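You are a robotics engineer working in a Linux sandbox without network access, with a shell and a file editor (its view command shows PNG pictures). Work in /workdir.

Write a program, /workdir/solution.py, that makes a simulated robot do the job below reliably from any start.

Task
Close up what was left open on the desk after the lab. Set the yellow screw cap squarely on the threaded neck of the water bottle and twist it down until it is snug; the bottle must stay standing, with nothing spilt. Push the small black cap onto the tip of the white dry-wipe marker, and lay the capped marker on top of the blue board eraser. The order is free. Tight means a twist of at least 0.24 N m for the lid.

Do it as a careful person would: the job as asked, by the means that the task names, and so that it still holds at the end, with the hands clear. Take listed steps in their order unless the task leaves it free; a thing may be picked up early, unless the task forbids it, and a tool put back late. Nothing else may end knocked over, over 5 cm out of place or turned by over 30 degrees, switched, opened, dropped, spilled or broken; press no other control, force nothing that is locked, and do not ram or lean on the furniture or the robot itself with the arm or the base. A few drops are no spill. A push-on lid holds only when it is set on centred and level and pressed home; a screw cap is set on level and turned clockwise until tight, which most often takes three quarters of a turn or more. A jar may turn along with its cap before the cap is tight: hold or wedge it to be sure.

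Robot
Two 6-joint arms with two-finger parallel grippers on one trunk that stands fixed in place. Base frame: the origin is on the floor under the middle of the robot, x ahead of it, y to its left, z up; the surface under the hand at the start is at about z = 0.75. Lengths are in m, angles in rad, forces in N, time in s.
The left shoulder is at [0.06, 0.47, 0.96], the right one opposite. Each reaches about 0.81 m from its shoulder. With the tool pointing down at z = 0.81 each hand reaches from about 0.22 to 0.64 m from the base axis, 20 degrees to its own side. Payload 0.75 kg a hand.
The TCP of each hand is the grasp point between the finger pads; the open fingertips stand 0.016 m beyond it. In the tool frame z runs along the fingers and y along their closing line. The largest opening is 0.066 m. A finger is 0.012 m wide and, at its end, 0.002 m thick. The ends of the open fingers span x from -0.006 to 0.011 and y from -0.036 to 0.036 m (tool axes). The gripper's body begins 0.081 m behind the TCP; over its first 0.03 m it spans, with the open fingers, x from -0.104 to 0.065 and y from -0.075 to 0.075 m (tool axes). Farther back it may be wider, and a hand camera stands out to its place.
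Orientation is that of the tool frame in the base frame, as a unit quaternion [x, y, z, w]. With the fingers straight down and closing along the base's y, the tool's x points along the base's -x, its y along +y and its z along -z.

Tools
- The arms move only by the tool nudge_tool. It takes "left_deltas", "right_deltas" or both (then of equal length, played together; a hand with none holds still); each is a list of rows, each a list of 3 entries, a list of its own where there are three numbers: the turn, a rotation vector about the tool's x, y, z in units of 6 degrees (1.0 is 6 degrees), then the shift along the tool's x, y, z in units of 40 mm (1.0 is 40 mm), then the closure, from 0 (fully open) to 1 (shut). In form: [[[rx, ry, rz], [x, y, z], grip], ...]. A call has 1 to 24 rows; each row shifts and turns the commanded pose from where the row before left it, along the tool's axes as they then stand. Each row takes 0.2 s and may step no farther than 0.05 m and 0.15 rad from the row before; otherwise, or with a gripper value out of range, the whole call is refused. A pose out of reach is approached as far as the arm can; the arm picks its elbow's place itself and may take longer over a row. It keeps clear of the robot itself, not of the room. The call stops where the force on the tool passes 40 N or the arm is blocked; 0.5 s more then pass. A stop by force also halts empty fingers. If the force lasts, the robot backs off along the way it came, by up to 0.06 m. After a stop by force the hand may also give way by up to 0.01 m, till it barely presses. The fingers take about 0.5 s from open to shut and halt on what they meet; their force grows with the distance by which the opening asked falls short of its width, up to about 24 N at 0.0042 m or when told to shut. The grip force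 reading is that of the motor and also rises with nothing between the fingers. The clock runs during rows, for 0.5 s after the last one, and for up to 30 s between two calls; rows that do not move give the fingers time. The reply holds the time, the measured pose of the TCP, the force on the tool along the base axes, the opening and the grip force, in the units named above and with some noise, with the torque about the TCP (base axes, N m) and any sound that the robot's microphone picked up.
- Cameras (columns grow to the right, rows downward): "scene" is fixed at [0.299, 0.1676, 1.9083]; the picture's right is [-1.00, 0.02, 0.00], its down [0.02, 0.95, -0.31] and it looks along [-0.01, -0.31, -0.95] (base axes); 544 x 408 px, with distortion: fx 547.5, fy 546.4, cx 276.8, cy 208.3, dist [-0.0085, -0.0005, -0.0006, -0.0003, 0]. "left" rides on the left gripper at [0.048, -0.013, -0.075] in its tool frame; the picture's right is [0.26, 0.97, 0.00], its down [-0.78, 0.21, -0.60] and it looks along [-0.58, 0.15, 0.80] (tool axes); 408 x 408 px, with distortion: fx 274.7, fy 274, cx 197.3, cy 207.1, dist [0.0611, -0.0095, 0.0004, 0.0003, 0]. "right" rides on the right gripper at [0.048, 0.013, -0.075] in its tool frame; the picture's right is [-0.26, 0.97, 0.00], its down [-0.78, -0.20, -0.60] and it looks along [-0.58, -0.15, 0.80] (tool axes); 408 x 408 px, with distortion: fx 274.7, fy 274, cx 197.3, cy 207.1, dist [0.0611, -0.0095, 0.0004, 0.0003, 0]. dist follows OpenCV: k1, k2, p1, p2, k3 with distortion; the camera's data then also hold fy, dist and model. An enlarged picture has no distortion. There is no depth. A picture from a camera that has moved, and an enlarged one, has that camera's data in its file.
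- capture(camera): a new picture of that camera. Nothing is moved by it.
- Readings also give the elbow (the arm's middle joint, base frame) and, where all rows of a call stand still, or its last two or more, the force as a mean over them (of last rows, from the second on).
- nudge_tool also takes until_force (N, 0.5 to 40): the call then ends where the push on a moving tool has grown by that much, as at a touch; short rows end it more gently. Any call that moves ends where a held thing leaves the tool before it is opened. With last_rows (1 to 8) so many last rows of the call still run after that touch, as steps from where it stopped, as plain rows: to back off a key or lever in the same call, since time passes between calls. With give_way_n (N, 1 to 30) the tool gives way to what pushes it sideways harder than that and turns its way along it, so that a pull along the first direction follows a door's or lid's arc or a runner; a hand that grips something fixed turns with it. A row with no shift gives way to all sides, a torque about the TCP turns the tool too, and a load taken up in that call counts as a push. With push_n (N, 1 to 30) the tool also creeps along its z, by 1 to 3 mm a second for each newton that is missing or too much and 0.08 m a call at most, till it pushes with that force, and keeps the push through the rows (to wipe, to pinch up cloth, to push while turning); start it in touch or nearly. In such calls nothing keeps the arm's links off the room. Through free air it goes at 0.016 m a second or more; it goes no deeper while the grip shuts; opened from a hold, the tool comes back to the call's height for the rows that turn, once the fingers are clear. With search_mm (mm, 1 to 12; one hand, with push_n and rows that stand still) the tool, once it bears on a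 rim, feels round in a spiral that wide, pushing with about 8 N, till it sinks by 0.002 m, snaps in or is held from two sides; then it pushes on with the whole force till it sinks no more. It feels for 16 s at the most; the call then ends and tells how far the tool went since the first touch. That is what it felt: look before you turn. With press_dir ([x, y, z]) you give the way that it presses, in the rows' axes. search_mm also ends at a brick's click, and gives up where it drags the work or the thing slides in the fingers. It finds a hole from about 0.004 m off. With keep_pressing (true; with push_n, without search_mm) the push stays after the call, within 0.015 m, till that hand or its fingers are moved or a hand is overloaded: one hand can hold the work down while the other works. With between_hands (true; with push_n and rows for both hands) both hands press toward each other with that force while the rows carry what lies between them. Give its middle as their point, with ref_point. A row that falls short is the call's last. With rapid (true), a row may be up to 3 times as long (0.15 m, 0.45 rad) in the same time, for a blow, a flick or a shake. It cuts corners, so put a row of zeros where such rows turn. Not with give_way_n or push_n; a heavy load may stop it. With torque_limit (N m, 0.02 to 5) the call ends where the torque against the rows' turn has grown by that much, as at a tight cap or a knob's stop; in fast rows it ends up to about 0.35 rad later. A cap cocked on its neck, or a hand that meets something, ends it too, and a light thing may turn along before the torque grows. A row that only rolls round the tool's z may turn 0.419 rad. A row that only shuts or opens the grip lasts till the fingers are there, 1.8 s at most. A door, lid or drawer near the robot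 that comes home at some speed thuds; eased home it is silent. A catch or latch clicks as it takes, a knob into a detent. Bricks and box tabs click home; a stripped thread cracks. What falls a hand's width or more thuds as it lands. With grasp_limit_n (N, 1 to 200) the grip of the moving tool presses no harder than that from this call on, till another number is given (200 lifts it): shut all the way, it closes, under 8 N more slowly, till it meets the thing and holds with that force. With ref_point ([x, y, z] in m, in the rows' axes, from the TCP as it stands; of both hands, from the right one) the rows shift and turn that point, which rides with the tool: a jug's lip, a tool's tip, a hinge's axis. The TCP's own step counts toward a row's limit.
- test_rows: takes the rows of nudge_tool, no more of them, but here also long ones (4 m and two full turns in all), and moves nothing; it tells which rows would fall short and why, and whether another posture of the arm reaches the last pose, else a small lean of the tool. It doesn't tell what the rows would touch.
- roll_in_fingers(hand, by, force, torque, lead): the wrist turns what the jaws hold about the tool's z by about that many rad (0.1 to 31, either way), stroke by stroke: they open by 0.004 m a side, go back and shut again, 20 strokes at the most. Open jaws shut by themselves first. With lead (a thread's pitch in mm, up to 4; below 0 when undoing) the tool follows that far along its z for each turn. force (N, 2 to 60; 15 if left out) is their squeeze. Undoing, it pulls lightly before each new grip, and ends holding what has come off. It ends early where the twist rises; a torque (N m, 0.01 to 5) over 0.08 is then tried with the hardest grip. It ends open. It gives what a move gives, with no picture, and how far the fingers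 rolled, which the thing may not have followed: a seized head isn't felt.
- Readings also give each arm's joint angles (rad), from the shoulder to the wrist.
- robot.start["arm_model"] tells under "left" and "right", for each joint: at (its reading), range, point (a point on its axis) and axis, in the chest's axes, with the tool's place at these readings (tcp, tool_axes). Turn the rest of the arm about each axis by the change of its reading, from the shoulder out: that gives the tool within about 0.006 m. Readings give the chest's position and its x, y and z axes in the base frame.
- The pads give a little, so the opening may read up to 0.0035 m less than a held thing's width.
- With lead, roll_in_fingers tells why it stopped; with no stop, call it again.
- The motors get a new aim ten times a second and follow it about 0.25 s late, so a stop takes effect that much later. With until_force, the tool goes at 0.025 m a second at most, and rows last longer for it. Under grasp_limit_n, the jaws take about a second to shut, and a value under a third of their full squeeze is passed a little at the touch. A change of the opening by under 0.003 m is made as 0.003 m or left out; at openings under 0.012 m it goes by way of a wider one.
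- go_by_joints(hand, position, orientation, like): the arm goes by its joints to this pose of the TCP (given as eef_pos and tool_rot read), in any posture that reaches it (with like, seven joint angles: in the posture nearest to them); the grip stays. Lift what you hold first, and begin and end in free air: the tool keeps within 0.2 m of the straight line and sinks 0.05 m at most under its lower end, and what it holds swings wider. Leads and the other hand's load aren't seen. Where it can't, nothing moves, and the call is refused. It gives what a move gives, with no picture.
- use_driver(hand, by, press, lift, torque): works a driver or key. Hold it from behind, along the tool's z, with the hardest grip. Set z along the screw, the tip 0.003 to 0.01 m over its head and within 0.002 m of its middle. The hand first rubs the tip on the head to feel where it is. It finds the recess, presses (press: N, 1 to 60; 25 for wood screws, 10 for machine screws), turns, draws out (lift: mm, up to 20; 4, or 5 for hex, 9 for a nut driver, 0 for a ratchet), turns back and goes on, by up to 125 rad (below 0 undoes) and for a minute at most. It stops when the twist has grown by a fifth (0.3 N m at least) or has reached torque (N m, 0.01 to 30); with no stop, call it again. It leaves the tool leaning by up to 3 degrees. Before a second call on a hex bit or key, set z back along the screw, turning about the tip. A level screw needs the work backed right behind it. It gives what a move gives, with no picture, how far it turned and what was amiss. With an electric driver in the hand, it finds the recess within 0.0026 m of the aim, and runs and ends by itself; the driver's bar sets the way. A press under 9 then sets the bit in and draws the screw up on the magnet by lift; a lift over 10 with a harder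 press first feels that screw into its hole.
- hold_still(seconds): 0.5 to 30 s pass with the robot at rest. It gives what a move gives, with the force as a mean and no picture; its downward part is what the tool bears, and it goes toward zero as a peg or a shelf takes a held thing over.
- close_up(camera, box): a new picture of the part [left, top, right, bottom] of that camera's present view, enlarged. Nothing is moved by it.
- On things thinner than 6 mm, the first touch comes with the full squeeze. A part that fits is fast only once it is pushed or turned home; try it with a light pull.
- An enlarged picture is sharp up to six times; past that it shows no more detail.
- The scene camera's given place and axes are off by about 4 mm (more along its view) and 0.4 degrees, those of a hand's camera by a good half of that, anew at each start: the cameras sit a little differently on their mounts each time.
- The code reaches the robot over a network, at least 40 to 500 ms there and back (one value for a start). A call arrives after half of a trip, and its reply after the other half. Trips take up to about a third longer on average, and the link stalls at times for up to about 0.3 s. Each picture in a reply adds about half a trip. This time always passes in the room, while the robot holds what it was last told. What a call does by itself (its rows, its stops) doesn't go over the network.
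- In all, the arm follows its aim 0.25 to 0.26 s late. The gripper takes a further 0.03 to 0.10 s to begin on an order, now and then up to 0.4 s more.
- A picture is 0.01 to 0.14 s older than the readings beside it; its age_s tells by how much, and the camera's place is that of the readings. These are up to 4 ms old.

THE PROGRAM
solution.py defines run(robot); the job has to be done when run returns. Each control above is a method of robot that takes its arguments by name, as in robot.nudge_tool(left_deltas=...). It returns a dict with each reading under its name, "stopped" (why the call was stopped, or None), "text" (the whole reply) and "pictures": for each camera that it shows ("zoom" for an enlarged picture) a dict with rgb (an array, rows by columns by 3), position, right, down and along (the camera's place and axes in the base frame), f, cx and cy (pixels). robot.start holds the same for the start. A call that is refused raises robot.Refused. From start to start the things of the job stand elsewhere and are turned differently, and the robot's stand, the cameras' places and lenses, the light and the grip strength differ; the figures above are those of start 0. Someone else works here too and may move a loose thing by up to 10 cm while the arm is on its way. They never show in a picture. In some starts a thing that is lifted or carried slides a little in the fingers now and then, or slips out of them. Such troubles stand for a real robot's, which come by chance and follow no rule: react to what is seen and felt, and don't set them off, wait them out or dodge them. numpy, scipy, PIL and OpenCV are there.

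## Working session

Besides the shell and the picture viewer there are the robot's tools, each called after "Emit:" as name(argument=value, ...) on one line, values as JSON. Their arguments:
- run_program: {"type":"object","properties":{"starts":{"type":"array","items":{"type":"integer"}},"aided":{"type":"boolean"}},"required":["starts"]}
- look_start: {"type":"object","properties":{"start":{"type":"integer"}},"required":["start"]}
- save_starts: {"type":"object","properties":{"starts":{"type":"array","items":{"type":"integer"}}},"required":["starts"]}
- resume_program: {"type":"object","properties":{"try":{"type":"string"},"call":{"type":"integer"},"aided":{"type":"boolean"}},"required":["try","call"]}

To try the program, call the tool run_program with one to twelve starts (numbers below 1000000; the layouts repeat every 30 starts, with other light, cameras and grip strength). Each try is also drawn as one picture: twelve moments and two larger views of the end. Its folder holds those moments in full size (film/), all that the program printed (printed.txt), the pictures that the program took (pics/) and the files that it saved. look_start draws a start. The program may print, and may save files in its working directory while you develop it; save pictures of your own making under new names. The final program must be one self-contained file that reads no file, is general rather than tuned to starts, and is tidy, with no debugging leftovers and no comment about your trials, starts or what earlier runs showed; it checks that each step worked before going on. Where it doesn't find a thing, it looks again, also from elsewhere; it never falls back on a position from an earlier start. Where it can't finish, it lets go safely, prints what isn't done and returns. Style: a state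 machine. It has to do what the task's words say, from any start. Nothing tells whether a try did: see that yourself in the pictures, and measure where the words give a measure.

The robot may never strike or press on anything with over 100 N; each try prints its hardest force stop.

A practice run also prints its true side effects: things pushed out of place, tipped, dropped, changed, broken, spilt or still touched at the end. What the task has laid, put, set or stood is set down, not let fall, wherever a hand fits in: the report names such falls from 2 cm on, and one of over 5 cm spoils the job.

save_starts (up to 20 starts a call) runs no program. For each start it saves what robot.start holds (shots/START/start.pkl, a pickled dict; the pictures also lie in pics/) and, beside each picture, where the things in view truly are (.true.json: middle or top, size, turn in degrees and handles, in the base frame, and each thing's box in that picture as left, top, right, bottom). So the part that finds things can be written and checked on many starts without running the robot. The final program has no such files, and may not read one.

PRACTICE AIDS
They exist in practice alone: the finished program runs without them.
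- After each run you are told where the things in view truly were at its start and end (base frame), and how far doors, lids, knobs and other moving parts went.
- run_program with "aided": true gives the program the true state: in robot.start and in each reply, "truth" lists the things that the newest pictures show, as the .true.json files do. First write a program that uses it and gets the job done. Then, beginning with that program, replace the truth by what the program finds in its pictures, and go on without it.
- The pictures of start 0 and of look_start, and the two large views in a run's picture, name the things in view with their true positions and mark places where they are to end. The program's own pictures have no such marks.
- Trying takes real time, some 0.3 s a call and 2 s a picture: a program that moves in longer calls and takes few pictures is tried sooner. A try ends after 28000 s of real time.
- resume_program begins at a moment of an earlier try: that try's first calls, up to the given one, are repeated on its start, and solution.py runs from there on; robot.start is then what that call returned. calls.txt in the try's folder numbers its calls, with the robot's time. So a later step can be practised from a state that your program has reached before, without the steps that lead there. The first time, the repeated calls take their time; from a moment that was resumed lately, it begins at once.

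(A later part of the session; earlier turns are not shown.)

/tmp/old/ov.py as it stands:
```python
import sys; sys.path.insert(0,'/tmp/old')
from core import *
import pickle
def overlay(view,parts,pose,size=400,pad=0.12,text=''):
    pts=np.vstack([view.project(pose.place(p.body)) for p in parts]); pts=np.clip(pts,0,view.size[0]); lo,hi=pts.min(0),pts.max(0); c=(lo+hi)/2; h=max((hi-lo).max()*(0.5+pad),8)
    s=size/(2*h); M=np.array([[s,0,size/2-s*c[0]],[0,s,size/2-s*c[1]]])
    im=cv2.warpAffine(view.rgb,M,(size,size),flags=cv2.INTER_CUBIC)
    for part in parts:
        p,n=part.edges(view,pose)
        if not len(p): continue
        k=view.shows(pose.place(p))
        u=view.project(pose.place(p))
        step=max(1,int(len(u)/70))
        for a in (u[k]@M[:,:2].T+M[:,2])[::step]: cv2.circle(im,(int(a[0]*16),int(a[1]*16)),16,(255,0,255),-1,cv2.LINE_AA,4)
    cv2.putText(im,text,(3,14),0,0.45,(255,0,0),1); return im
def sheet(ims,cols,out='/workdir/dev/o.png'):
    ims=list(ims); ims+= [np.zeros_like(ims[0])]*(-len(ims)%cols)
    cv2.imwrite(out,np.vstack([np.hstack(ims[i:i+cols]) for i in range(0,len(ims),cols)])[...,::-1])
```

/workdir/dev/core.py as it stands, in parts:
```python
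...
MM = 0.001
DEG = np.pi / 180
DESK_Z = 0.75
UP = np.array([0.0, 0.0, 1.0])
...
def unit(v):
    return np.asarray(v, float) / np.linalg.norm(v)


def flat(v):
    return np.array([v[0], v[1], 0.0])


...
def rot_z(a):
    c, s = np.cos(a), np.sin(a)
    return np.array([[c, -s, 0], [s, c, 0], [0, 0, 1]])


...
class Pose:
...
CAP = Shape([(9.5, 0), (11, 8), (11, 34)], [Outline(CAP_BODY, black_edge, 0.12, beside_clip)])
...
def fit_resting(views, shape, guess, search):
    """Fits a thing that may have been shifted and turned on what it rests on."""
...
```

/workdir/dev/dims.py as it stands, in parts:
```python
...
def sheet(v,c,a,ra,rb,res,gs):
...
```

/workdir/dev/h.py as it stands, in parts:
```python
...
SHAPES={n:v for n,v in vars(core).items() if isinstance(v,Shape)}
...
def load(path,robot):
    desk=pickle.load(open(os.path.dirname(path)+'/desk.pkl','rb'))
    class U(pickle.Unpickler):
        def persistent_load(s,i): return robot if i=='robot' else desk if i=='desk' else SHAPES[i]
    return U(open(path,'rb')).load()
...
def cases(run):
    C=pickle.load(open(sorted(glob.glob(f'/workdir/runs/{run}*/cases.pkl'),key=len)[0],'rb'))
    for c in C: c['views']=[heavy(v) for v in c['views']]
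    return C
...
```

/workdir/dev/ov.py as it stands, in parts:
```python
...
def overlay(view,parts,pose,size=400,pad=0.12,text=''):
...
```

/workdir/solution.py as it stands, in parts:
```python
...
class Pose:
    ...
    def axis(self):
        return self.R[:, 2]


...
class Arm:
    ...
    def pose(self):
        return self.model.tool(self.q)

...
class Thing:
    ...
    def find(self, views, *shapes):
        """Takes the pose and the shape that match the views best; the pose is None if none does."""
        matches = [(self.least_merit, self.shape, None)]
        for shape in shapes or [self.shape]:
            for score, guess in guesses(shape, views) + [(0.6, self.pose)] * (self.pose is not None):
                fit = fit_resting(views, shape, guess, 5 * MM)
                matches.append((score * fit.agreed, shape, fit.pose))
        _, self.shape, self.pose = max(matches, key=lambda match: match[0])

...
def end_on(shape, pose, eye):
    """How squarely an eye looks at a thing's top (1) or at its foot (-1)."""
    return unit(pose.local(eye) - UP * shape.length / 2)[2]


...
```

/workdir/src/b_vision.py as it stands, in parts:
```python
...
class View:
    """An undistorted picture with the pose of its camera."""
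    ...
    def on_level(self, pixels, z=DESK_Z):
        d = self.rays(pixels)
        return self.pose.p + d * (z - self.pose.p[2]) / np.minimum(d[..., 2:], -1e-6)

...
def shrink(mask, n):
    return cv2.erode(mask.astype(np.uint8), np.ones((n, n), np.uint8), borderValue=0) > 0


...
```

View /workdir/dev/o.png

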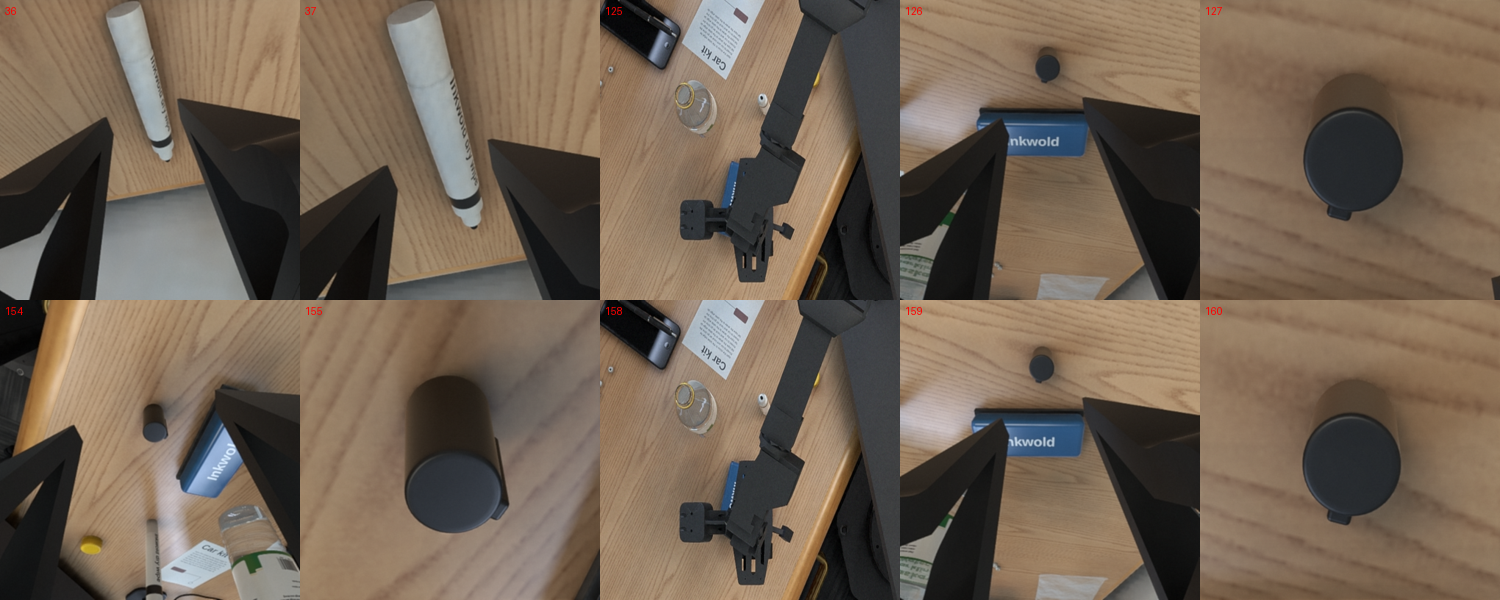

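```bash
cd /workdir && printf "import sys; sys.path.insert(0,'/workdir/dev')\nfrom h import *\nrun=harness(Verbose,steps=9,until='recover')\n" > solution.py; sed -n '/^class Outline/,/^class DeskMap/p' src/b_vision.py | head -190
```

```text
class Outline:
    """The outline of a convex body, where the edge's `score` is `least` or more; `keep` picks a part of it."""

    def __init__(self, body, score, least, keep=None):
        self.body, self.score, self.least, self.keep = body, score, least, keep

    def edges(self, view, pose):
        """Points of the body that lie on the edge in this view, with the edge's normals."""
        pixels = view.project(pose.place(self.body))
        order = cv2.convexHull(pixels.astype(np.float32), returnPoints=False).ravel()
        order = np.r_[order, order[0]]
        sides = np.diff(pixels[order], axis=0)
        lengths = np.linalg.norm(sides, axis=1) + 1e-9
        ends = np.cumsum(lengths)
        at = np.linspace(0, ends[-1], int(np.clip(ends[-1] / 2.5, 24, 220)), endpoint=False)
        side = np.searchsorted(ends, at, side="right")
        share = (1 - (ends[side] - at) / lengths[side])[:, None]
        points = self.body[order[side]] * (1 - share) + self.body[order[side + 1]] * share
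        normals = np.stack([sides[side, 1], -sides[side, 0]], -1) / lengths[side, None]
        outward = np.sum(normals * (pixels[order[side]] - pixels.mean(0)), 1) > 0
        kept = slice(None) if self.keep is None else self.keep(points, pose.local(view.pose.p))
        return points[kept], np.where(outward[:, None], normals, -normals)[kept]


class Border:
    """A line around a round body, with the outer side of its edge along z (`way` 1) or against it (-1)."""

    def __init__(self, radius, z, way, score, least):
        self.body, self.way, self.score, self.least = turned((radius, z)), way, score, least

    def edges(self, view, pose):
        eye = pose.local(view.pose.p) - self.body
        outward = self.body * [1, 1, 0] / self.body[0, 0]
        points = self.body[np.sum(eye * outward, 1) > 0.45 * np.linalg.norm(eye[:, :2], axis=1)]
        pixels, around, along = (view.project(pose.place(points + step))
                                 for step in (0, 0.01 * np.cross(UP, points), self.way * 0.1 * MM * UP))
        normals = (around - pixels)[:, ::-1] * [1, -1]
        normals *= np.sign(np.sum(normals * (along - pixels), 1, keepdims=True))
        return points, normals / (np.linalg.norm(normals, axis=1, keepdims=True) + 1e-9)


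def find_edges(view, pixels, normals, score, reach, least):
    """How far along each normal the edge lies; NaN where none shows."""
    steps = np.arange(-2 * reach - 7, 2 * reach + 8) / 2
    at = (pixels[:, None] + normals[:, None] * steps[:, None]).astype(np.float32)
    colours = cv2.remap(view.rgb.astype(np.float32), at[..., 0], at[..., 1], cv2.INTER_LINEAR)
    blocked = cv2.remap(view.hidden.astype(np.uint8), at[..., 0], at[..., 1], cv2.INTER_NEAREST,
                        borderValue=1)
    fall = score((colours[:, 2:-12] + colours[:, 4:-10]) / 2, (colours[:, 10:-4] + colours[:, 12:-2]) / 2)
    fall[grow_along(blocked, 9)[:, 7:-7]] = 0
    best = np.argmax(fall * np.exp(-0.5 * (steps[7:-7] / (1.2 * reach + 1)) ** 2), axis=1)
    rows = np.arange(len(best))
    window = colours[rows[:, None], best[:, None] + np.arange(1, 14)]
    inner, outer = window[:, :2].mean(1), window[:, -2:].mean(1)
    contrast = inner - outer
    share = np.einsum("nkc,nc->nk", window - outer[:, None], contrast) / (
        np.sum(contrast ** 2, 1, keepdims=True) + 1)
    offset = steps[best + 7] + (np.clip(share, 0, 1).sum(1) - 6.5) / 2
    return np.where(fall[rows, best] > least, offset, np.nan)


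def grow_along(mask, n):
    return cv2.dilate(mask.astype(np.uint8), np.ones((1, n), np.uint8)) > 0


class Fit:
    """A fitted pose, the share of the outline in sight, and the share of that which agreed."""

    def __init__(self, pose, in_sight=0.0, agreed=0.0):
        self.pose, self.in_sight, self.agreed = pose, in_sight, agreed

    def holds(self, in_sight=0.5, agreed=0.6):
        return self.in_sight >= in_sight and self.agreed >= agreed


def fit_outline(views, parts, pose_of, spread, search):
    """Fits the pose `pose_of(x)` so that the parts' edges lie on edges in the views.

    `spread` tells how far each x may be from zero and `search` how far, in metres, an edge may
    be from its place. Blur and light make outlines swell or shrink a little; that is fitted too.
    Neighbouring edge points err alike, so the spread is given more weight against them.
    """
    spread = np.r_[spread, 0.3 * MM]
    x = np.zeros(len(spread))
    for search_share in (1.0, 0.5, 0.25, 0.0, 0.0):
        pose, found, total, in_sight = pose_of(x[:-1]), [], 0, 0
        for view in views:
            if view.pose.local(pose.p)[2] < 0.02:
                continue
            size = view.pixel_size(pose.p)
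            reach = int(np.clip(search * search_share / size, 2, 40))
            for part in parts:
                points, normals = part.edges(view, pose)
                total += len(points)
                shown = view.shows(pose.place(points)) if len(points) else np.zeros(0, bool)
                if not shown.any():
                    continue
                points, normals = points[shown], normals[shown]
                pixels = view.project(pose.place(points))
                swelling = isinstance(part, Outline) / view.pixel_size(pose.place(points))
                pixels = pixels + normals * x[-1] * swelling[:, None]
                offset = find_edges(view, pixels, normals, part.score, reach, part.least)
                ok = ~np.isnan(offset)
                in_sight += len(points)
                found.append((view, points[ok], normals[ok], pixels[ok] + normals[ok] * offset[ok, None],
                              swelling[ok], max(0.5, 0.25 * MM / size)))
        if sum(len(entry[1]) for entry in found) < 8:
            return Fit(pose)

        def distances(y):
            placed = pose_of(y[:-1])
            return np.concatenate([(np.sum((v.project(placed.place(p)) - e) * n, 1) + y[-1] * s) / noise
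                                   for v, p, n, e, s, noise in found])

        softness = 1 + 6 * search_share

        def misfit(y):
            d = distances(y)
            return np.r_[np.sign(d) * softness * np.sqrt(np.log1p((d / softness) ** 2)), 6 * y / spread]

        x = least_squares(misfit, x, x_scale=spread, max_nfev=25).x
    return Fit(pose_of(x[:-1]), in_sight / total, np.sum(np.abs(distances(x)) < 2.2) / in_sight)
```

Emit:
run_program(starts=[731], aided=true)

```text
start 731: the program ran to its end; ended at 187 s after 155 calls; force stops 0; side effects: none; picture: runs/052_start731/film.png
truly, at the start (base frame, m): dry-wipe marker middle [0.541, -0.073, 0.758], turned -45.0 degrees; board eraser middle [0.435, -0.175, 0.764], turned 59.0 degrees; water bottle middle [0.459, -0.31, 0.856], turned 25.0 degrees; microphone mute key middle [0.264, -0.54, 0.925], slid to -0.0 (shut 0.0, open 0.002); microphone head middle [0.264, -0.54, 0.87], turned to -0.0 degrees (shut 0.0, open 35.0); lid middle [0.24, -0.311, 0.756], turned -45.0 degrees; kit leaflet middle [0.386, -0.443, 0.751], its own corners [[0.296, -0.453, 0.75], [0.366, -0.531, 0.751], [0.476, -0.432, 0.75], [0.406, -0.354, 0.75]], 100% lying open; monitor screen middle [0.565, -0.657, 1.033], turned to -0.0 degrees (shut 0.0, open 15.0); desk microphone middle [0.264, -0.54, 0.8], turned -45.0 degrees; phone home key middle [0.503, -0.433, 0.761], slid to -0.0 (shut 0.0, open 0.002); marker cap middle [0.383, -0.128, 0.767], turned -45.0 degrees; pen middle [0.534, -0.489, 0.765], turned -42.0 degrees; microphone cord middle [0.398, -0.617, 0.781]; mobile phone middle [0.55, -0.479, 0.755], turned -45.0 degrees
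truly, at the end (base frame, m): dry-wipe marker middle [0.34, -0.289, 0.811], turned -146.0 degrees; board eraser middle [0.435, -0.175, 0.764], turned 59.0 degrees; water bottle middle [0.459, -0.31, 0.856], turned 25.0 degrees; marker cap middle [0.341, -0.289, 0.867], turned 0.0 degrees; lid middle [0.24, -0.311, 0.756], turned -45.0 degrees; kit leaflet middle [0.386, -0.443, 0.751], its own corners [[0.296, -0.453, 0.75], [0.366, -0.531, 0.751], [0.476, -0.432, 0.75], [0.406, -0.354, 0.75]], 100% lying open; microphone mute key middle [0.264, -0.54, 0.925], slid to -0.0 (shut 0.0, open 0.002); microphone head middle [0.264, -0.54, 0.87], turned to -0.0 degrees (shut 0.0, open 35.0); phone home key middle [0.503, -0.433, 0.761], slid to -0.0 (shut 0.0, open 0.002); desk microphone middle [0.264, -0.54, 0.8], turned -45.0 degrees; pen middle [0.534, -0.489, 0.765], turned -42.0 degrees; mobile phone middle [0.55, -0.479, 0.755], turned -45.0 degrees; microphone cord middle [0.398, -0.617, 0.781]; top left desk drawer middle [0.503, -0.165, 0.614], slid to 0.0 (shut 0.0, open 0.4); white bead middle [0.66, -0.444, 0.753], turned 75.0 degrees; white bottle cap middle [0.301, -0.654, 0.76], turned -45.0 degrees
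truly, parts that move: microphone mute key slides from 0 (shut) to 2 (open) mm: -0 at the start, -0 to -0 on the way, -0 at the end; microphone head turns from 0 (shut) to 35 (open) degrees: -0 at the start, -0 to -0 on the way, -0 at the end; monitor screen turns from 0 (shut) to 15 (open) degrees: -0 at the start, -0 to -0 on the way, -0 at the end; phone home key slides from 0 (shut) to 2 (open) mm: -0 at the start, -0 to -0 on the way, -0 at the end; top left desk drawer slides from 0 (shut) to 400 (open) mm: 0 at the start, 0 to 0 on the way, 0 at the end; blue car rear right wheel turns from 0 (shut) to 360 (open) degrees: 2.1 at the start, 2.1 to 2.1 on the way, 2.1 at the end; middle left desk drawer slides from 0 (shut) to 400 (open) mm: 0 at the start, 0 to 0 on the way, 0 at the end
```

```bash
cd /workdir && cp dev/final_050.py solution.py; sed -n '/== set_cap_on/,/== press_cap/p' runs/052_start731/out.txt | head -8 | cut -c1-160; cat > dev/t_capfit.py <<'E'
import sys,glob,pickle
from h import *
rows=[]
for f in sorted(glob.glob('/workdir/runs/0[3-5]*/cases.pkl')):
    try: C=pickle.load(open(f,'rb'))
    except Exception as e: continue
    for c in C:
        if c['kind']=='fit_resting':
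            v=c['views'][0]; sh=SHAPES[c['shape']]
            rows.append((c['shape']+(' up' if c['fit'].pose.axis[2]>.9 else ' lie'),f.split('/')[-2],c['call'],c['fit'].in_sight,c['fit'].agreed,end_on(sh,c['fit'].pose,v.pose.p),np.linalg.norm(v.pose.p-c['fit'].pose.p)))
for k in sorted({r[0] for r in rows}):
    R=sorted([r for r in rows if r[0]==k],key=lambda r:r[4]); a=np.array([r[4] for r in R]); s=np.array([r[3] for r in R])
    print(k,len(R),'agreed pct 0,2,10,50',np.percentile(a,[0,2,10,50]),'sight',np.percentile(s,[0,2,10]))
    print('    ',' | '.join('%s@%d %.2f/%.2f e%.2f d%.2f'%(r[1][1:].replace('_start',':'),*r[2:]) for r in R[:5]))
E
cd dev && python t_capfit.py
```

```text
== set_cap_on call 87 t 111.9 real 155
      look 91 right True [0.12 0.69 0.02] [-0.05  0.01 -0.02]
      fit 92 fit_resting [-0.31  0.16  0.  ] [ 0.  0. -0.] 1.00 0.51
      look 95 right True [-0.16 -0.14 -0.06] [ 0.04  0.01 -0.08]
      fit 96 fit_resting [0.09 0.18 0.  ] [ 0.  0. -0.] 1.00 0.60
      settle True in 10 107 err [0.45 1.09 0.24] [-0.12 -0.02  0.18] F [-5.6, -6.5, 2.6] T [0.24, -0.12, -0.02] w 0.0385
      grip 108 0.0176 32.7
      fit 110 fit_in_hand [-0.   -0.1  -0.35] [-0.1  -0.29  0.  ] 0.51 0.91
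BOTTLE up 62 agreed pct 0,2,10,50 [0.84 0.86 0.9  0.97] sight [0.74 0.8  0.86]
     36:1@196 0.85/0.84 e0.98 d0.32 | 40:309@366 1.00/0.85 e0.98 d0.34 | 40:309@344 1.00/0.88 e0.93 d0.37 | 47:513@737 1.00/0.89 e0.94 d0.38 | 47:513@522 1.00/0.89 e0.97 d0.33
CAP lie 2 agreed pct 0,2,10,50 [0.88 0.88 0.88 0.89] sight [1. 1. 1.]
     36:1@140 1.00/0.88 e0.50 d0.20 | 36:1@302 1.00/0.90 e0.46 d0.14
CAP up 33 agreed pct 0,2,10,50 [0.51 0.52 0.56 0.65] sight [1. 1. 1.]
     52:731@92 1.00/0.51 e0.97 d0.20 | 36:1@384 1.00/0.52 e0.97 d0.20 | 31:39@107 1.00/0.54 e0.94 d0.15 | 31:39@103 1.00/0.56 e0.97 d0.21 | 32:79@97 1.00/0.58 e0.97 d0.21
CAPPED_MARKER lie 18 agreed pct 0,2,10,50 [0.64 0.66 0.71 0.89] sight [0.46 0.46 0.47]
     36:1@469 0.61/0.64 e0.83 d0.19 | 40:309@219 0.95/0.71 e0.44 d0.22 | 48:22@216 0.65/0.72 e0.81 d0.19 | 48:513@185 0.84/0.76 e0.43 d0.23 | 47:513@205 0.84/0.77 e0.43 d0.23
CAPPED_MARKER up 24 agreed pct 0,2,10,50 [0.48 0.48 0.52 0.78] sight [0.58 0.61 0.66]
     48:22@180 0.70/0.48 e0.82 d0.19 | 31:39@166 0.65/0.49 e0.86 d0.19 | 40:309@189 0.79/0.50 e0.84 d0.19 | 48:22@176 0.77/0.59 e0.75 d0.24 | 48:513@151 0.72/0.64 e0.74 d0.24
CLOSED_BOTTLE up 25 agreed pct 0,2,10,50 [0.64 0.65 0.75 0.89] sight [1. 1. 1.]
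     48:22@586 1.00/0.64 e0.94 d0.38 | 48:22@566 1.00/0.65 e0.94 d0.38 | 48:22@578 1.00/0.68 e0.94 d0.38 | 48:513@598 1.00/0.85 e0.97 d0.32 | 48:22@592 1.00/0.85 e0.98 d0.35
ERASER up 5 agreed pct 0,2,10,50 [0.87 0.88 0.89 0.92] sight [0.62 0.62 0.64]
     48:22@199 0.76/0.87 e0.68 d0.27 | 40:309@242 0.62/0.92 e0.82 d0.25 | 31:39@218 0.66/0.92 e0.82 d0.25 | 48:513@212 0.71/0.99 e0.95 d0.24 | 47:513@233 0.69/1.00 e0.95 d0.24
LID up 42 agreed pct 0,2,10,50 [0.92 0.94 0.97 0.98] sight [1. 1. 1.]
     36:1@175 1.00/0.92 e0.97 d0.20 | 36:1@179 1.00/0.95 e0.94 d0.14 | 31:39@17 1.00/0.96 e0.86 d0.19 | 52:731@19 1.00/0.97 e0.85 d0.18 | 52:731@19 1.00/0.97 e0.85 d0.18
MARKER lie 37 agreed pct 0,2,10,50 [0.81 0.81 0.83 0.87] sight [0.72 0.76 0.87]
     32:79@63 1.00/0.81 e0.26 d0.16 | 48:22@64 1.00/0.81 e0.23 d0.16 | 36:1@71 1.00/0.81 e0.26 d0.16 | 40:309@61 1.00/0.82 e-0.52 d0.16 | 47:513@68 1.00/0.83 e0.31 d0.17
MARKER up 30 agreed pct 0,2,10,50 [0.67 0.68 0.71 0.77] sight [0.94 0.94 0.97]
     36:1@264 1.00/0.67 e0.74 d0.23 | 36:1@97 1.00/0.69 e0.93 d0.28 | 40:309@93 1.00/0.71 e0.91 d0.28 | 32:79@91 1.00/0.71 e0.93 d0.29 | 36:1@268 0.98/0.71 e0.79 d0.18
```

```bash
cd /workdir/dev && cat ../runs/051_start731/pics/127_zoom.json | head -c 900; echo; sed -n '/^class View/,/^class Outline/p' ../src/b_vision.py | head -110; cat ov.py | head -30
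```

```text
{"position": [0.3426, -0.103, 0.9521], "right": [0.5177, 0.8553, 0.023], "down": [0.6847, -0.4303, 0.5882], "along": [0.5129, -0.2887, -0.8084], "f": 1126.8, "cx": 197.0, "cy": 674.1, "age_s": 0.139}
class View:
    """An undistorted picture with the pose of its camera."""

    def __init__(self, picture):
        self.K = np.array([[picture["f"], 0, picture["cx"]],
                           [0, picture.get("fy", picture["f"]), picture["cy"]], [0, 0, 1.0]])
        self.rgb = np.ascontiguousarray(picture["rgb"])
        self.size = self.rgb.shape[1::-1]
        if "dist" in picture:
            maps = cv2.initUndistortRectifyMap(self.K, np.array(picture["dist"], float), None,
                                               self.K, self.size, cv2.CV_32FC1)
            self.rgb = cv2.remap(self.rgb, *maps, cv2.INTER_CUBIC)
        axes = np.array([picture["right"], picture["down"], picture["along"]]).T
        self.pose = Pose(picture["position"], Rotation.from_matrix(axes).as_matrix())
        self.hidden = np.zeros(self.size[::-1], bool)
        wood = self.rgb[is_wood(self.rgb)]
        self.wood = np.median(wood, 0) if len(wood) > 500 else np.array([190.0, 145.0, 105.0])

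    def project(self, points):
        d = self.pose.local(points) @ self.K.T
        return d[..., :2] / np.maximum(d[..., 2:], 1e-4)

    def rays(self, pixels):
        pixels = np.asarray(pixels, float)
        straight = np.concatenate([pixels, np.ones_like(pixels[..., :1])], -1)
        return straight @ np.linalg.inv(self.K).T @ self.pose.R.T

    def on_level(self, pixels, z=DESK_Z):
        d = self.rays(pixels)
        return self.pose.p + d * (z - self.pose.p[2]) / np.minimum(d[..., 2:], -1e-6)

    def homography(self, z=DESK_Z):
        x, y, height = self.pose.p
        return self.K @ self.pose.R.T @ np.array([[1, 0, -x], [0, 1, -y], [0, 0, z - height]])

    def pixels(self):
        return np.stack(np.meshgrid(np.arange(self.size[0]), np.arange(self.size[1])), -1)

    def pixel_size(self, point):
        return np.maximum(self.pose.local(point)[..., 2], 0.01) / self.K[0, 0]

    def shows(self, points, margin=3):
        u = np.round(self.project(np.atleast_2d(points))).astype(int)
        inside = np.all((u >= margin) & (u < np.array(self.size) - margin), -1)
        inside[inside] = ~self.hidden[u[inside, 1], u[inside, 0]]
        return inside

    def colours(self, points):
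        pixels = self.project(points).astype(np.float32)
        return cv2.remap(self.rgb, pixels[None, :, 0], pixels[None, :, 1], cv2.INTER_LINEAR)[0].astype(np.float32)

    def hide(self, points, margin):
        """Marks the outline of a convex part as hiding what lies behind it."""
        points = points[self.pose.local(points)[:, 2] > 5 * MM]
        if len(points) >= 3:
            hull = cv2.convexHull(np.clip(self.project(points), -2e4, 2e4).astype(np.int32))
            mask = cv2.fillConvexPoly(np.zeros(self.hidden.shape, np.uint8), hull, 1)
            self.hidden = self.hidden | grow(mask, 2 * margin + 1)


def shrink(mask, n):
    return cv2.erode(mask.astype(np.uint8), np.ones((n, n), np.uint8), borderValue=0) > 0


def grow(mask, n):
    return cv2.dilate(mask.astype(np.uint8), np.ones((n, n), np.uint8)) > 0


def blur(image, sigma, mask=None):
    if mask is None:
        return cv2.GaussianBlur(image, (0, 0), sigma)
    weight = mask.astype(np.float32)
    return blur(image * weight, sigma) / (blur(weight, sigma) + 1e-4)


def channels(rgb):
    return np.moveaxis(np.asarray(rgb, np.float32), -1, 0)


def is_wood(rgb):
    r, g, b = channels(blur(rgb, 1.0))
    return (r > 60) & (r - b > 0.13 * r) & (r > 1.04 * g) & (b > 0.3 * r)


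def lightness(rgb):
    return np.log(np.maximum(np.asarray(rgb, np.float32) @ np.float32([0.2, 0.45, 0.35]), 0) + 10)


def grain(shade, mask):
    detail = blur(shade, 0.8, mask) - blur(shade, 4.0, mask)
    contrast = np.sqrt(blur(detail * detail, 12, mask) + 0.004 ** 2)
    return np.clip(detail / contrast, -2.5, 2.5) * mask


class DeskMap:
    """The desk top's wood grain seen from above. It tells where a hand camera truly is."""

    CELL, ORIGIN, SIZE = 0.5 * MM, np.array([0.05, -0.7]), (1800, 2000)

    def __init__(self):
        self.to_metres = np.array([[self.CELL, 0, self.ORIGIN[0]],
                                   [0, self.CELL, self.ORIGIN[1]], [0, 0, 1]])
        self.shade = np.zeros(self.SIZE[::-1], np.float32)
        self.wood = np.zeros(self.SIZE[::-1], bool)

    def add(self, view):
        """Fills in the wood that this view shows and the map lacks."""
        warp = view.homography() @ self.to_metres
        rays = view.rays(view.pixels())
        sharp = (DESK_Z - view.pose.p[2]) / np.minimum(rays[..., 2], -1e-6) < 1.6 * MM * view.K[0, 0]
import sys; sys.path.insert(0,'/workdir/dev')
from core import *
import pickle
def overlay(view,parts,pose,size=400,pad=0.12,text=''):
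    pts=np.vstack([view.project(pose.place(p.body)) for p in parts]); pts=np.clip(pts,0,view.size[0]); lo,hi=pts.min(0),pts.max(0); c=(lo+hi)/2; h=max((hi-lo).max()*(0.5+pad),8)
    s=size/(2*h); M=np.array([[s,0,size/2-s*c[0]],[0,s,size/2-s*c[1]]])
    im=cv2.warpAffine(view.rgb,M,(size,size),flags=cv2.INTER_CUBIC)
    for part in parts:
        p,n=part.edges(view,pose)
        if not len(p): continue
        k=view.shows(pose.place(p))
        u=view.project(pose.place(p))
        step=max(1,int(len(u)/70))
        for a in (u[k]@M[:,:2].T+M[:,2])[::step]: cv2.circle(im,(int(a[0]*16),int(a[1]*16)),16,(255,0,255),-1,cv2.LINE_AA,4)
    cv2.putText(im,text,(3,14),0,0.45,(255,0,0),1); return im
def sheet(ims,cols,out='/workdir/dev/o.png'):
    ims=list(ims); ims+= [np.zeros_like(ims[0])]*(-len(ims)%cols)
    cv2.imwrite(out,np.vstack([np.hstack(ims[i:i+cols]) for i in range(0,len(ims),cols)])[...,::-1])
```

```bash
cd /workdir/dev && cat > t_731.py <<'E'
from h import *
import json
from PIL import Image
def pic(run,n):
    d=json.load(open(f'/workdir/runs/{run}/pics/{n:03d}_zoom.json')); d['rgb']=np.array(Image.open(f'/workdir/runs/{run}/pics/{n:03d}_zoom.png').convert('RGB')); return View(d)
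def failing():
    out=[]
    for f in sorted(glob.glob('/workdir/runs/051_start731/pics/*_zoom.json')):
        d=json.load(open(f))
        if d['f']>900 and np.linalg.norm(np.array(d['position'])-[0.3426,-0.103,0.9521])<0.012: out.append(pic('051_start731',int(os.path.basename(f)[:3])))
    return out
c=[c for c in cases('052_start731') if c['call']==92][0]
V=failing()
for v in V: v.pose=c['views'][0].pose
def guess_for(v):
    dark=(v.rgb.max(2)<70); dark[:60]=dark[-60:]=0; dark[:,:60]=dark[:,-60:]=0
    px=np.argwhere(shrink(dark,25)).mean(0)[::-1]; p=v.on_level(px,DESK_Z+0.034)
    return Pose([p[0],p[1],DESK_Z],c['guess'].R)
if __name__=='__main__':
    print(len(V),c['views'][0].pose.p,c['views'][0].pose.R[:,2],c['guess'].R[:,1])
    ims=[ov.overlay(c['views'][0],CAP.parts,c['fit'].pose,240,text='052 %.2f'%c['fit'].agreed)]
    for v in V:
        f=fit_resting([v],CAP,guess_for(v),8*MM); ims.append(ov.overlay(v,CAP.parts,f.pose,240,text='%.2f %.2f'%(f.in_sight,f.agreed))); print('%.2f'%f.agreed,end=' ')
    ov.sheet(ims[:6],6)
E
python t_731.py; grep -n "def black_edge" -A12 ../src/b_vision.py
```

```text
17 [ 0.33 -0.1   0.95] [ 0.51 -0.31 -0.8 ] [ 0.71 -0.71  0.  ]
0.50 0.50 0.50 0.50 0.51 0.50 0.50 0.51 0.51 0.50 0.51 0.50 0.50 0.50 0.50 0.50 0.51 236:def black_edge(inner, outer):
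237-    return blackness(inner) - blackness(outer)
238-
239-
240-def grey_edge(inner, outer):
241-    return redness(outer) - redness(inner)
242-
243-
244-def white_edge(inner, outer):
245-    """White plastic in the shade may be duller than what lies behind it; so any change of colour counts a little."""
246-    r, g, b = channels(np.log(np.maximum(inner, 0) + 10) - np.log(np.maximum(outer, 0) + 10))
247-    change = np.sqrt((0.6 * g) ** 2 + (0.7 * (r - b)) ** 2 + (1.5 * (r + b - 2 * g)) ** 2)
248-    pale = np.clip((whiteness(inner) - 1.5) / 0.3, 0, 1)
```

View /workdir/dev/o.png

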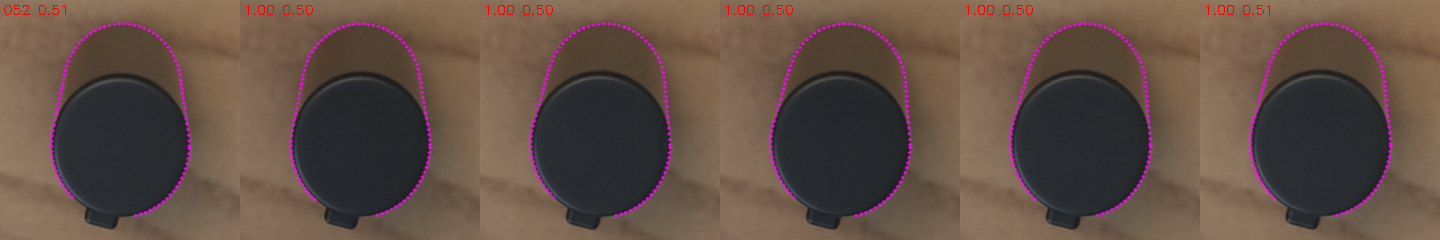

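```bash
cd /workdir/dev && cat > t_731b.py <<'E'
from t_731 import *
v=V[0]; g=fit_resting([v],CAP,guess_for(v),8*MM).pose
up=unit(flat(v.pose.p-g.p)); side=np.cross(UP,up)
ims=[]
for clip in (0,30,-30,90,180):
    print('clip',clip)
    for a in (-3,-1.5,0,1.5,3):
        row=[]
        for b in (-3,-2,-1,0,1,2,3):
            f=fit_resting([v],CAP,Pose(g.p+a*MM*side+b*MM*up,g.R@rot_z(clip*DEG)),8*MM); row.append('%.2f(%.1f)'%(f.agreed,np.linalg.norm(f.pose.p-g.p)*1e3))
            if f.agreed<0.33 and len(ims)<6: ims.append(ov.overlay(v,CAP.parts,f.pose,240,text='%d %.0f %.0f %.2f'%(clip,a,b,f.agreed)))
        print('  ',a,' '.join(row))
if ims: ov.sheet(ims,6)
E
python t_731b.py; grep -n "def blackness" -A4 ../src/b_vision.py
```

```text
clip 0
   -3 0.31(6.7) 0.31(6.7) 0.50(0.0) 0.50(0.0) 0.50(0.0) 0.50(0.0) 0.50(0.0)
   -1.5 0.31(6.7) 0.31(6.7) 0.31(6.7) 0.50(0.0) 0.50(0.0) 0.50(0.0) 0.50(0.0)
   0 0.32(6.7) 0.32(6.7) 0.32(6.7) 0.50(0.0) 0.50(0.0) 0.50(0.0) 0.50(0.0)
   1.5 0.30(6.7) 0.30(6.7) 0.30(6.7) 0.50(0.0) 0.50(0.0) 0.50(0.0) 0.50(0.0)
   3 0.31(6.7) 0.31(6.7) 0.50(0.0) 0.50(0.0) 0.50(0.0) 0.50(0.0) 0.50(0.0)
clip 30
   -3 0.46(0.0) 0.31(6.7) 0.46(0.0) 0.46(0.0) 0.46(0.0) 0.46(0.0) 0.46(0.0)
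   -1.5 0.46(0.0) 0.32(6.7) 0.32(6.7) 0.46(0.0) 0.46(0.0) 0.46(0.0) 0.46(0.0)
   0 0.46(0.0) 0.32(6.7) 0.32(6.7) 0.46(0.0) 0.46(0.0) 0.46(0.0) 0.46(0.0)
   1.5 0.46(0.0) 0.31(6.7) 0.32(6.7) 0.46(0.0) 0.46(0.0) 0.46(0.0) 0.46(0.0)
   3 0.46(0.0) 0.31(6.7) 0.46(0.0) 0.46(0.0) 0.46(0.0) 0.46(0.0) 0.46(0.0)
clip -30
   -3 0.39(7.0) 0.38(6.9) 0.47(0.0) 0.47(0.0) 0.47(0.0) 0.47(0.0) 0.47(0.0)
   -1.5 0.39(7.0) 0.39(7.0) 0.39(7.0) 0.47(0.0) 0.47(0.0) 0.47(0.0) 0.47(0.0)
   0 0.37(6.9) 0.37(6.9) 0.37(6.9) 0.47(0.0) 0.47(0.0) 0.47(0.0) 0.47(0.0)
   1.5 0.37(6.9) 0.37(6.9) 0.37(6.9) 0.47(0.0) 0.47(0.0) 0.47(0.0) 0.47(0.0)
   3 0.36(6.9) 0.36(6.9) 0.47(0.0) 0.47(0.0) 0.47(0.0) 0.47(0.0) 0.47(0.0)
clip 90
   -3 0.44(0.0) 0.44(0.0) 0.44(0.0) 0.44(0.0) 0.44(0.0) 0.44(0.0) 0.44(0.0)
   -1.5 0.44(0.0) 0.44(0.0) 0.44(0.0) 0.44(0.0) 0.44(0.0) 0.44(0.0) 0.44(0.0)
   0 0.44(0.0) 0.44(0.0) 0.44(0.0) 0.44(0.0) 0.44(0.0) 0.44(0.0) 0.44(0.0)
   1.5 0.44(0.0) 0.44(0.0) 0.44(0.0) 0.44(0.0) 0.44(0.0) 0.44(0.0) 0.44(0.0)
   3 0.44(0.0) 0.44(0.0) 0.44(0.0) 0.44(0.0) 0.44(0.0) 0.44(0.0) 0.44(0.0)
clip 180
   -3 0.58(0.0) 0.58(0.0) 0.58(0.0) 0.58(0.0) 0.58(0.0) 0.58(0.0) 0.58(0.0)
   -1.5 0.58(0.0) 0.58(0.0) 0.58(0.0) 0.58(0.0) 0.58(0.0) 0.58(0.0) 0.58(0.0)
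   0 0.58(0.0) 0.58(0.0) 0.58(0.0) 0.58(0.0) 0.58(0.0) 0.58(0.0) 0.58(0.0)
   1.5 0.58(0.0) 0.58(0.0) 0.58(0.0) 0.58(0.0) 0.58(0.0) 0.58(0.0) 0.58(0.0)
   3 0.58(0.0) 0.58(0.0) 0.58(0.0) 0.58(0.0) 0.58(0.0) 0.58(0.0) 0.58(0.0)
228:def blackness(rgb):
229-    return -0.5 * np.log(np.maximum(channels(rgb)[0], 0) + 15)
230-
231-
232-def yellow_edge(inner, outer):
```

```bash
cd /workdir && sed -n 1,235p src/e_plan.py
```

```text
# ------------------------------------------------------------------ planning

PADS = np.array([3.5, 0.0, 11.0]) * MM
BACK_OFF = 0.04
PLATFORM_TOP = 0.834
LONGEST_REACH = 0.53
LOAD_MARGIN, WIDE_MARGIN, NARROW_MARGIN = 5 * MM, 8 * MM, 2 * MM


def hold(angle, spot, depth):
    """A thing's pose in the tool frame: its axis at `angle` from the fingers', the pads `spot` along it."""
    axes = rot_y(angle)
    return Pose([PADS[0], 0, depth] - spot * axes[:, 2], axes)


def top_hold(tips):
    """A hold from straight above, with the fingertips so high over the thing's foot."""
    return hold(np.pi, tips, FINGERTIP)


def side_holds(shape, degrees, spots):
    """Holds across a round thing that keep the fingertips off the desk while it lies."""
    reach = min(shape.radius, 9.5 * MM) - 2 * MM
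    return [hold(a, spot, FINGERTIP - (reach - 5 * MM * abs(np.cos(a))) / abs(np.sin(a)))
            for a in np.array(degrees) * DEG for spot in spots]


def width_in(shape, held):
    """How wide the thing is between the pads."""
    return 2 * np.interp(held.local(PADS)[2], shape.heights, shape.radii)


def opening_for(shape, held):
    return min(width_in(shape, held) + 0.016, FULL_OPENING)


def is_bottle(shape):
    return shape in (BOTTLE, CLOSED_BOTTLE)


def lift_for(shape):
    return 0.009 if is_bottle(shape) else 0.045


def tool_for(pose, held, closing):
    """The tool pose that has a round thing at `pose`, with the fingers closing about along `closing`."""
    return Pose(pose.p, frame(pose.axis, closing)) @ Pose(held.p, frame(held.axis, [0, 1, 0])).inverse()


def tools_for(pose, held):
    if abs(pose.axis[2]) > 0.9:
        lines = [heading(a) for a in np.arange(0, 2 * np.pi, np.pi / 12)]
    else:
        lines = [pose.R[:, 0], -pose.R[:, 0]]
    return [tool for tool in (tool_for(pose, held, line) for line in lines) if tool.axis[2] < -0.1]


def backed(tool, distance=BACK_OFF):
    return tool.moved(-distance * tool.axis)


def raised(tool, distance):
    return tool.moved(distance * UP)


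Grasp = namedtuple("Grasp", "held tool ease")
Transfer = namedtuple("Transfer", "thing grasp goal tool support")


class Room:
    """What stands where, and which poses and ways of the arms keep clear of it."""

    def __init__(self, things):
        self.things = things
        self.bare, self.platform_edge = None, 0.19
        self.other_arm = None
        self.patience = 0
        self.random = np.random.default_rng(0)

    @contextmanager
    def supposing(self, thing, pose):
        actual, thing.pose = thing.pose, pose
        try:
            yield
        finally:
            thing.pose = actual

    def without(self, thing, question):
        """The answer to a question if the thing were not there."""
        with self.supposing(thing, None):
            return question()

    def mind(self, arm, tool):
        """Takes the arm that does not move, at this tool pose, as an obstacle."""
        points = arm.bulk(joints_for(arm.shoulder, tool), tool, FULL_OPENING)[0]
        skin = points[-10:, None] + 0.04 * np.vstack([np.eye(3), -np.eye(3)])
        self.other_arm = cKDTree(np.vstack([points, skin.reshape(-1, 3)]))

    def placed(self):
        return [thing for thing in self.things if thing.pose is not None]

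    def support_of(self, thing):
        """What a thing lies on, if that is not the desk."""
        is_raised = thing.lies and thing.middle[2] > DESK_Z + ERASER.length
        return next((other for other in self.placed() if is_raised and other.shape is ERASER), None)

    def unblocked(self, view, thing):
        """The view, with the other things marked that stand in front of this one."""
        def distance(other):
            return np.linalg.norm(other.middle - view.pose.p)

        return without(view, [other for other in self.placed()
                              if other is not self.support_of(thing) and distance(other) < distance(thing)])

    def find_platform(self, views):
        """Measures where the edge of the robot's own platform lies on the desk map."""
        rim = Outline(box(30, 130, 0, 0), grey_edge, 0.06,
                      lambda points, eye: (points[:, 0] > 0.0299) & (np.abs(points[:, 1]) < 0.129))
        fit = fit_outline(views, [rim], lambda x: Pose([0.147 + x[0], -0.34, PLATFORM_TOP]), [0.05], 0.02)
        if fit.holds(0.1, 0.6):
            self.platform_edge = fit.pose.p[0] + 0.034

    def map_bare_desk(self, views):
        """Notes for each place how far the bare desk top reaches around it; the job's things don't count."""
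        bare = Grid.votes(views, lambda rgb, wood: is_wood(rgb), DESK_Z) > 0.4
        for thing in self.placed():
            bare |= (thing.gap(Grid.points(DESK_Z + 5 * MM)) < 0.012).reshape(bare.shape)
        self.bare = Grid.distances(shrink(grow(bare, 7), 7))

    def spots(self, thing, needed, ample, near):
        """Places on the desk with `needed` room around them; roomy ones (up to `ample`) and near ones first."""
        points = Grid.points(DESK_Z + 5 * MM, 8)
        with self.supposing(thing, None):
            room = np.minimum(Grid.read(self.bare, points), self.gap(points, arms=False))
        merit = np.minimum(room, ample) - 0.1 * np.linalg.norm(near[:2] - points[:, :2], axis=1)
        return [points[k] for k in np.argsort(-merit) if room[k] >= needed]

    def nearby_places(self, thing, home, reach):
        """Poses on the bare desk within `reach` of a home pose, those farthest from the other things first."""
        places = []
        for pose in (home.moved(share * reach * heading(a)) for share in (0.6, 1) for a in np.arange(12) * np.pi / 6):
            with self.supposing(thing, pose):
                points = pose.place(thing.shape.points)
                room = min(thing.gap(other.pose.place(other.shape.points)).min()
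                           for other in self.placed() if other is not thing)
            if room > 0.01 and Grid.read(self.bare, points).min() > 0:
                places.append((room, pose))
        return [pose for _, pose in sorted(places, key=lambda place: -place[0])]

    def gap(self, points, support=None, arms=True):
        """The distance of points from the things, the robot's platform, and the rim of the working space."""
        x, y, z = points.T
        gaps = [corner_gap(x - self.platform_edge, z - PLATFORM_TOP), corner_gap(y + 0.495, z - 0.94),
                np.minimum(0.67 - x - y, 1.14 - x + y) / np.sqrt(2)]
        gaps += [thing.gap(points) for thing in self.placed() if thing is not support]
        if arms and self.other_arm is not None:
            gaps.append(self.other_arm.query(points, distance_upper_bound=0.09)[0] - 0.012)
        return np.min(gaps, 0)

    @staticmethod
    def posture(arm, tool):
        """Joint angles for a tool pose if the arm takes it with ease, else None."""
        q = joints_for(arm.shoulder, tool)
        if q is None or np.any(q < JOINT_LOW + 0.14) or np.any(q > JOINT_HIGH - 0.14):
            return None
        return q if q[2] > 0.86 and q[4] > 0.26 and abs(q[3]) < 2.45 else None

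    def clearance(self, arm, tool, opening, load=None, support=None, q=None):
        """How much more room than needed the arm and its load (points in the tool frame) have."""
        q = self.posture(arm, tool) if q is None else q
        if q is None:
            return -1.0
        points, beside, above = arm.bulk(q, tool, opening)
        low = points[:, 2] - DESK_Z if support is None else np.minimum(points[:, 2] - DESK_Z, support.gap(points))
        spare, headroom = np.min(self.gap(points, support) - beside), np.min(low - above)
        if load is not None:
            carried = tool.place(load)
            spare = min(spare, np.min(self.gap(carried, support)) - LOAD_MARGIN)
            headroom = min(headroom, carried[:, 2].min() - DESK_Z + 3 * MM)
            if Grid.read(self.bare, carried.mean(0))[0] <= 0:
                headroom = min(headroom, -2 * MM)
        return spare if headroom >= 0 else min(spare, headroom)

    def ease(self, arm, thing, held, tool, support=None, taking=False):
        """How well the hand can leave the thing, or take it, at this tool pose; None if it cannot."""
        q, opening = self.posture(arm, tool), opening_for(thing.shape, held)
        if q is None:
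            return None
        with self.supposing(thing, tool @ held):
            if any(self.clearance(arm, backed(tool, d), opening, None, support) < 0 for d in (0, 0.02, BACK_OFF)):
                return None
        load = None if taking else held.place(thing.shape.points)
        with self.supposing(thing, None):
            spare = min(self.clearance(arm, raised(tool, d), opening, load, support)
                        for d in (0, lift_for(thing.shape)))
        if spare < 0:
            return None
        return min(spare, 0.02) / 0.02 + min(q[4], 0.7) + min(q[2], 1.1) - 0.1 * abs(q[3]) - 0.03 * abs(q[5])

    def grasps(self, arm, thing, holds, allowed=None):
        """The ways to take a thing while the hand's camera looks down on it, the easiest first."""
        found = []
        for rank, held in enumerate(holds):
            squarely = [tool_for(thing.pose, held, side * thing.pose.R[:, 1]) for side in (1, -1)]
            for tool in squarely if thing.shape is ERASER else tools_for(thing.pose, held):
                if (tool @ arm.camera).axis[2] < -0.3 and (allowed is None or allowed(tool)):
                    ease = self.ease(arm, thing, held, tool, self.support_of(thing), taking=True)
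                    if ease is not None:
                        found.append(Grasp(held, tool, ease - 0.03 * rank))
        return sorted(found, key=lambda grasp: -grasp.ease)

    def transfer(self, arm, thing, grasps, goals, support=None, then=None):
        """A way to move the thing to the first of the goals from which `then` is possible; or None."""
        lift = lift_for(thing.shape)
        for goal in goals if grasps else []:
            self.patience -= 1
            if self.patience < 0:
                break
            options = []
            for grasp, tool in self.pairings(thing, grasps, goal):
                ease = self.ease(arm, thing, grasp.held, tool, support)
                if ease is not None:
                    options.append((grasp.ease + ease - 0.1 * effort(arm, grasp.tool, tool), grasp, tool))
            with self.supposing(thing, goal):
                if not options or (then is not None and not then()):
                    continue
            for _, grasp, tool in sorted(options, key=lambda option: -option[0])[:3]:
                with self.supposing(thing, None):
                    if self.route(arm, raised(grasp.tool, lift), raised(tool, lift), width_in(thing.shape, grasp.held),
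                                  grasp.held.place(thing.shape.points), is_bottle(thing.shape), narrow=False):
                        return Transfer(thing, grasp, goal, tool, support)
        return None

    @staticmethod
    def pairings(thing, grasps, goal):
```

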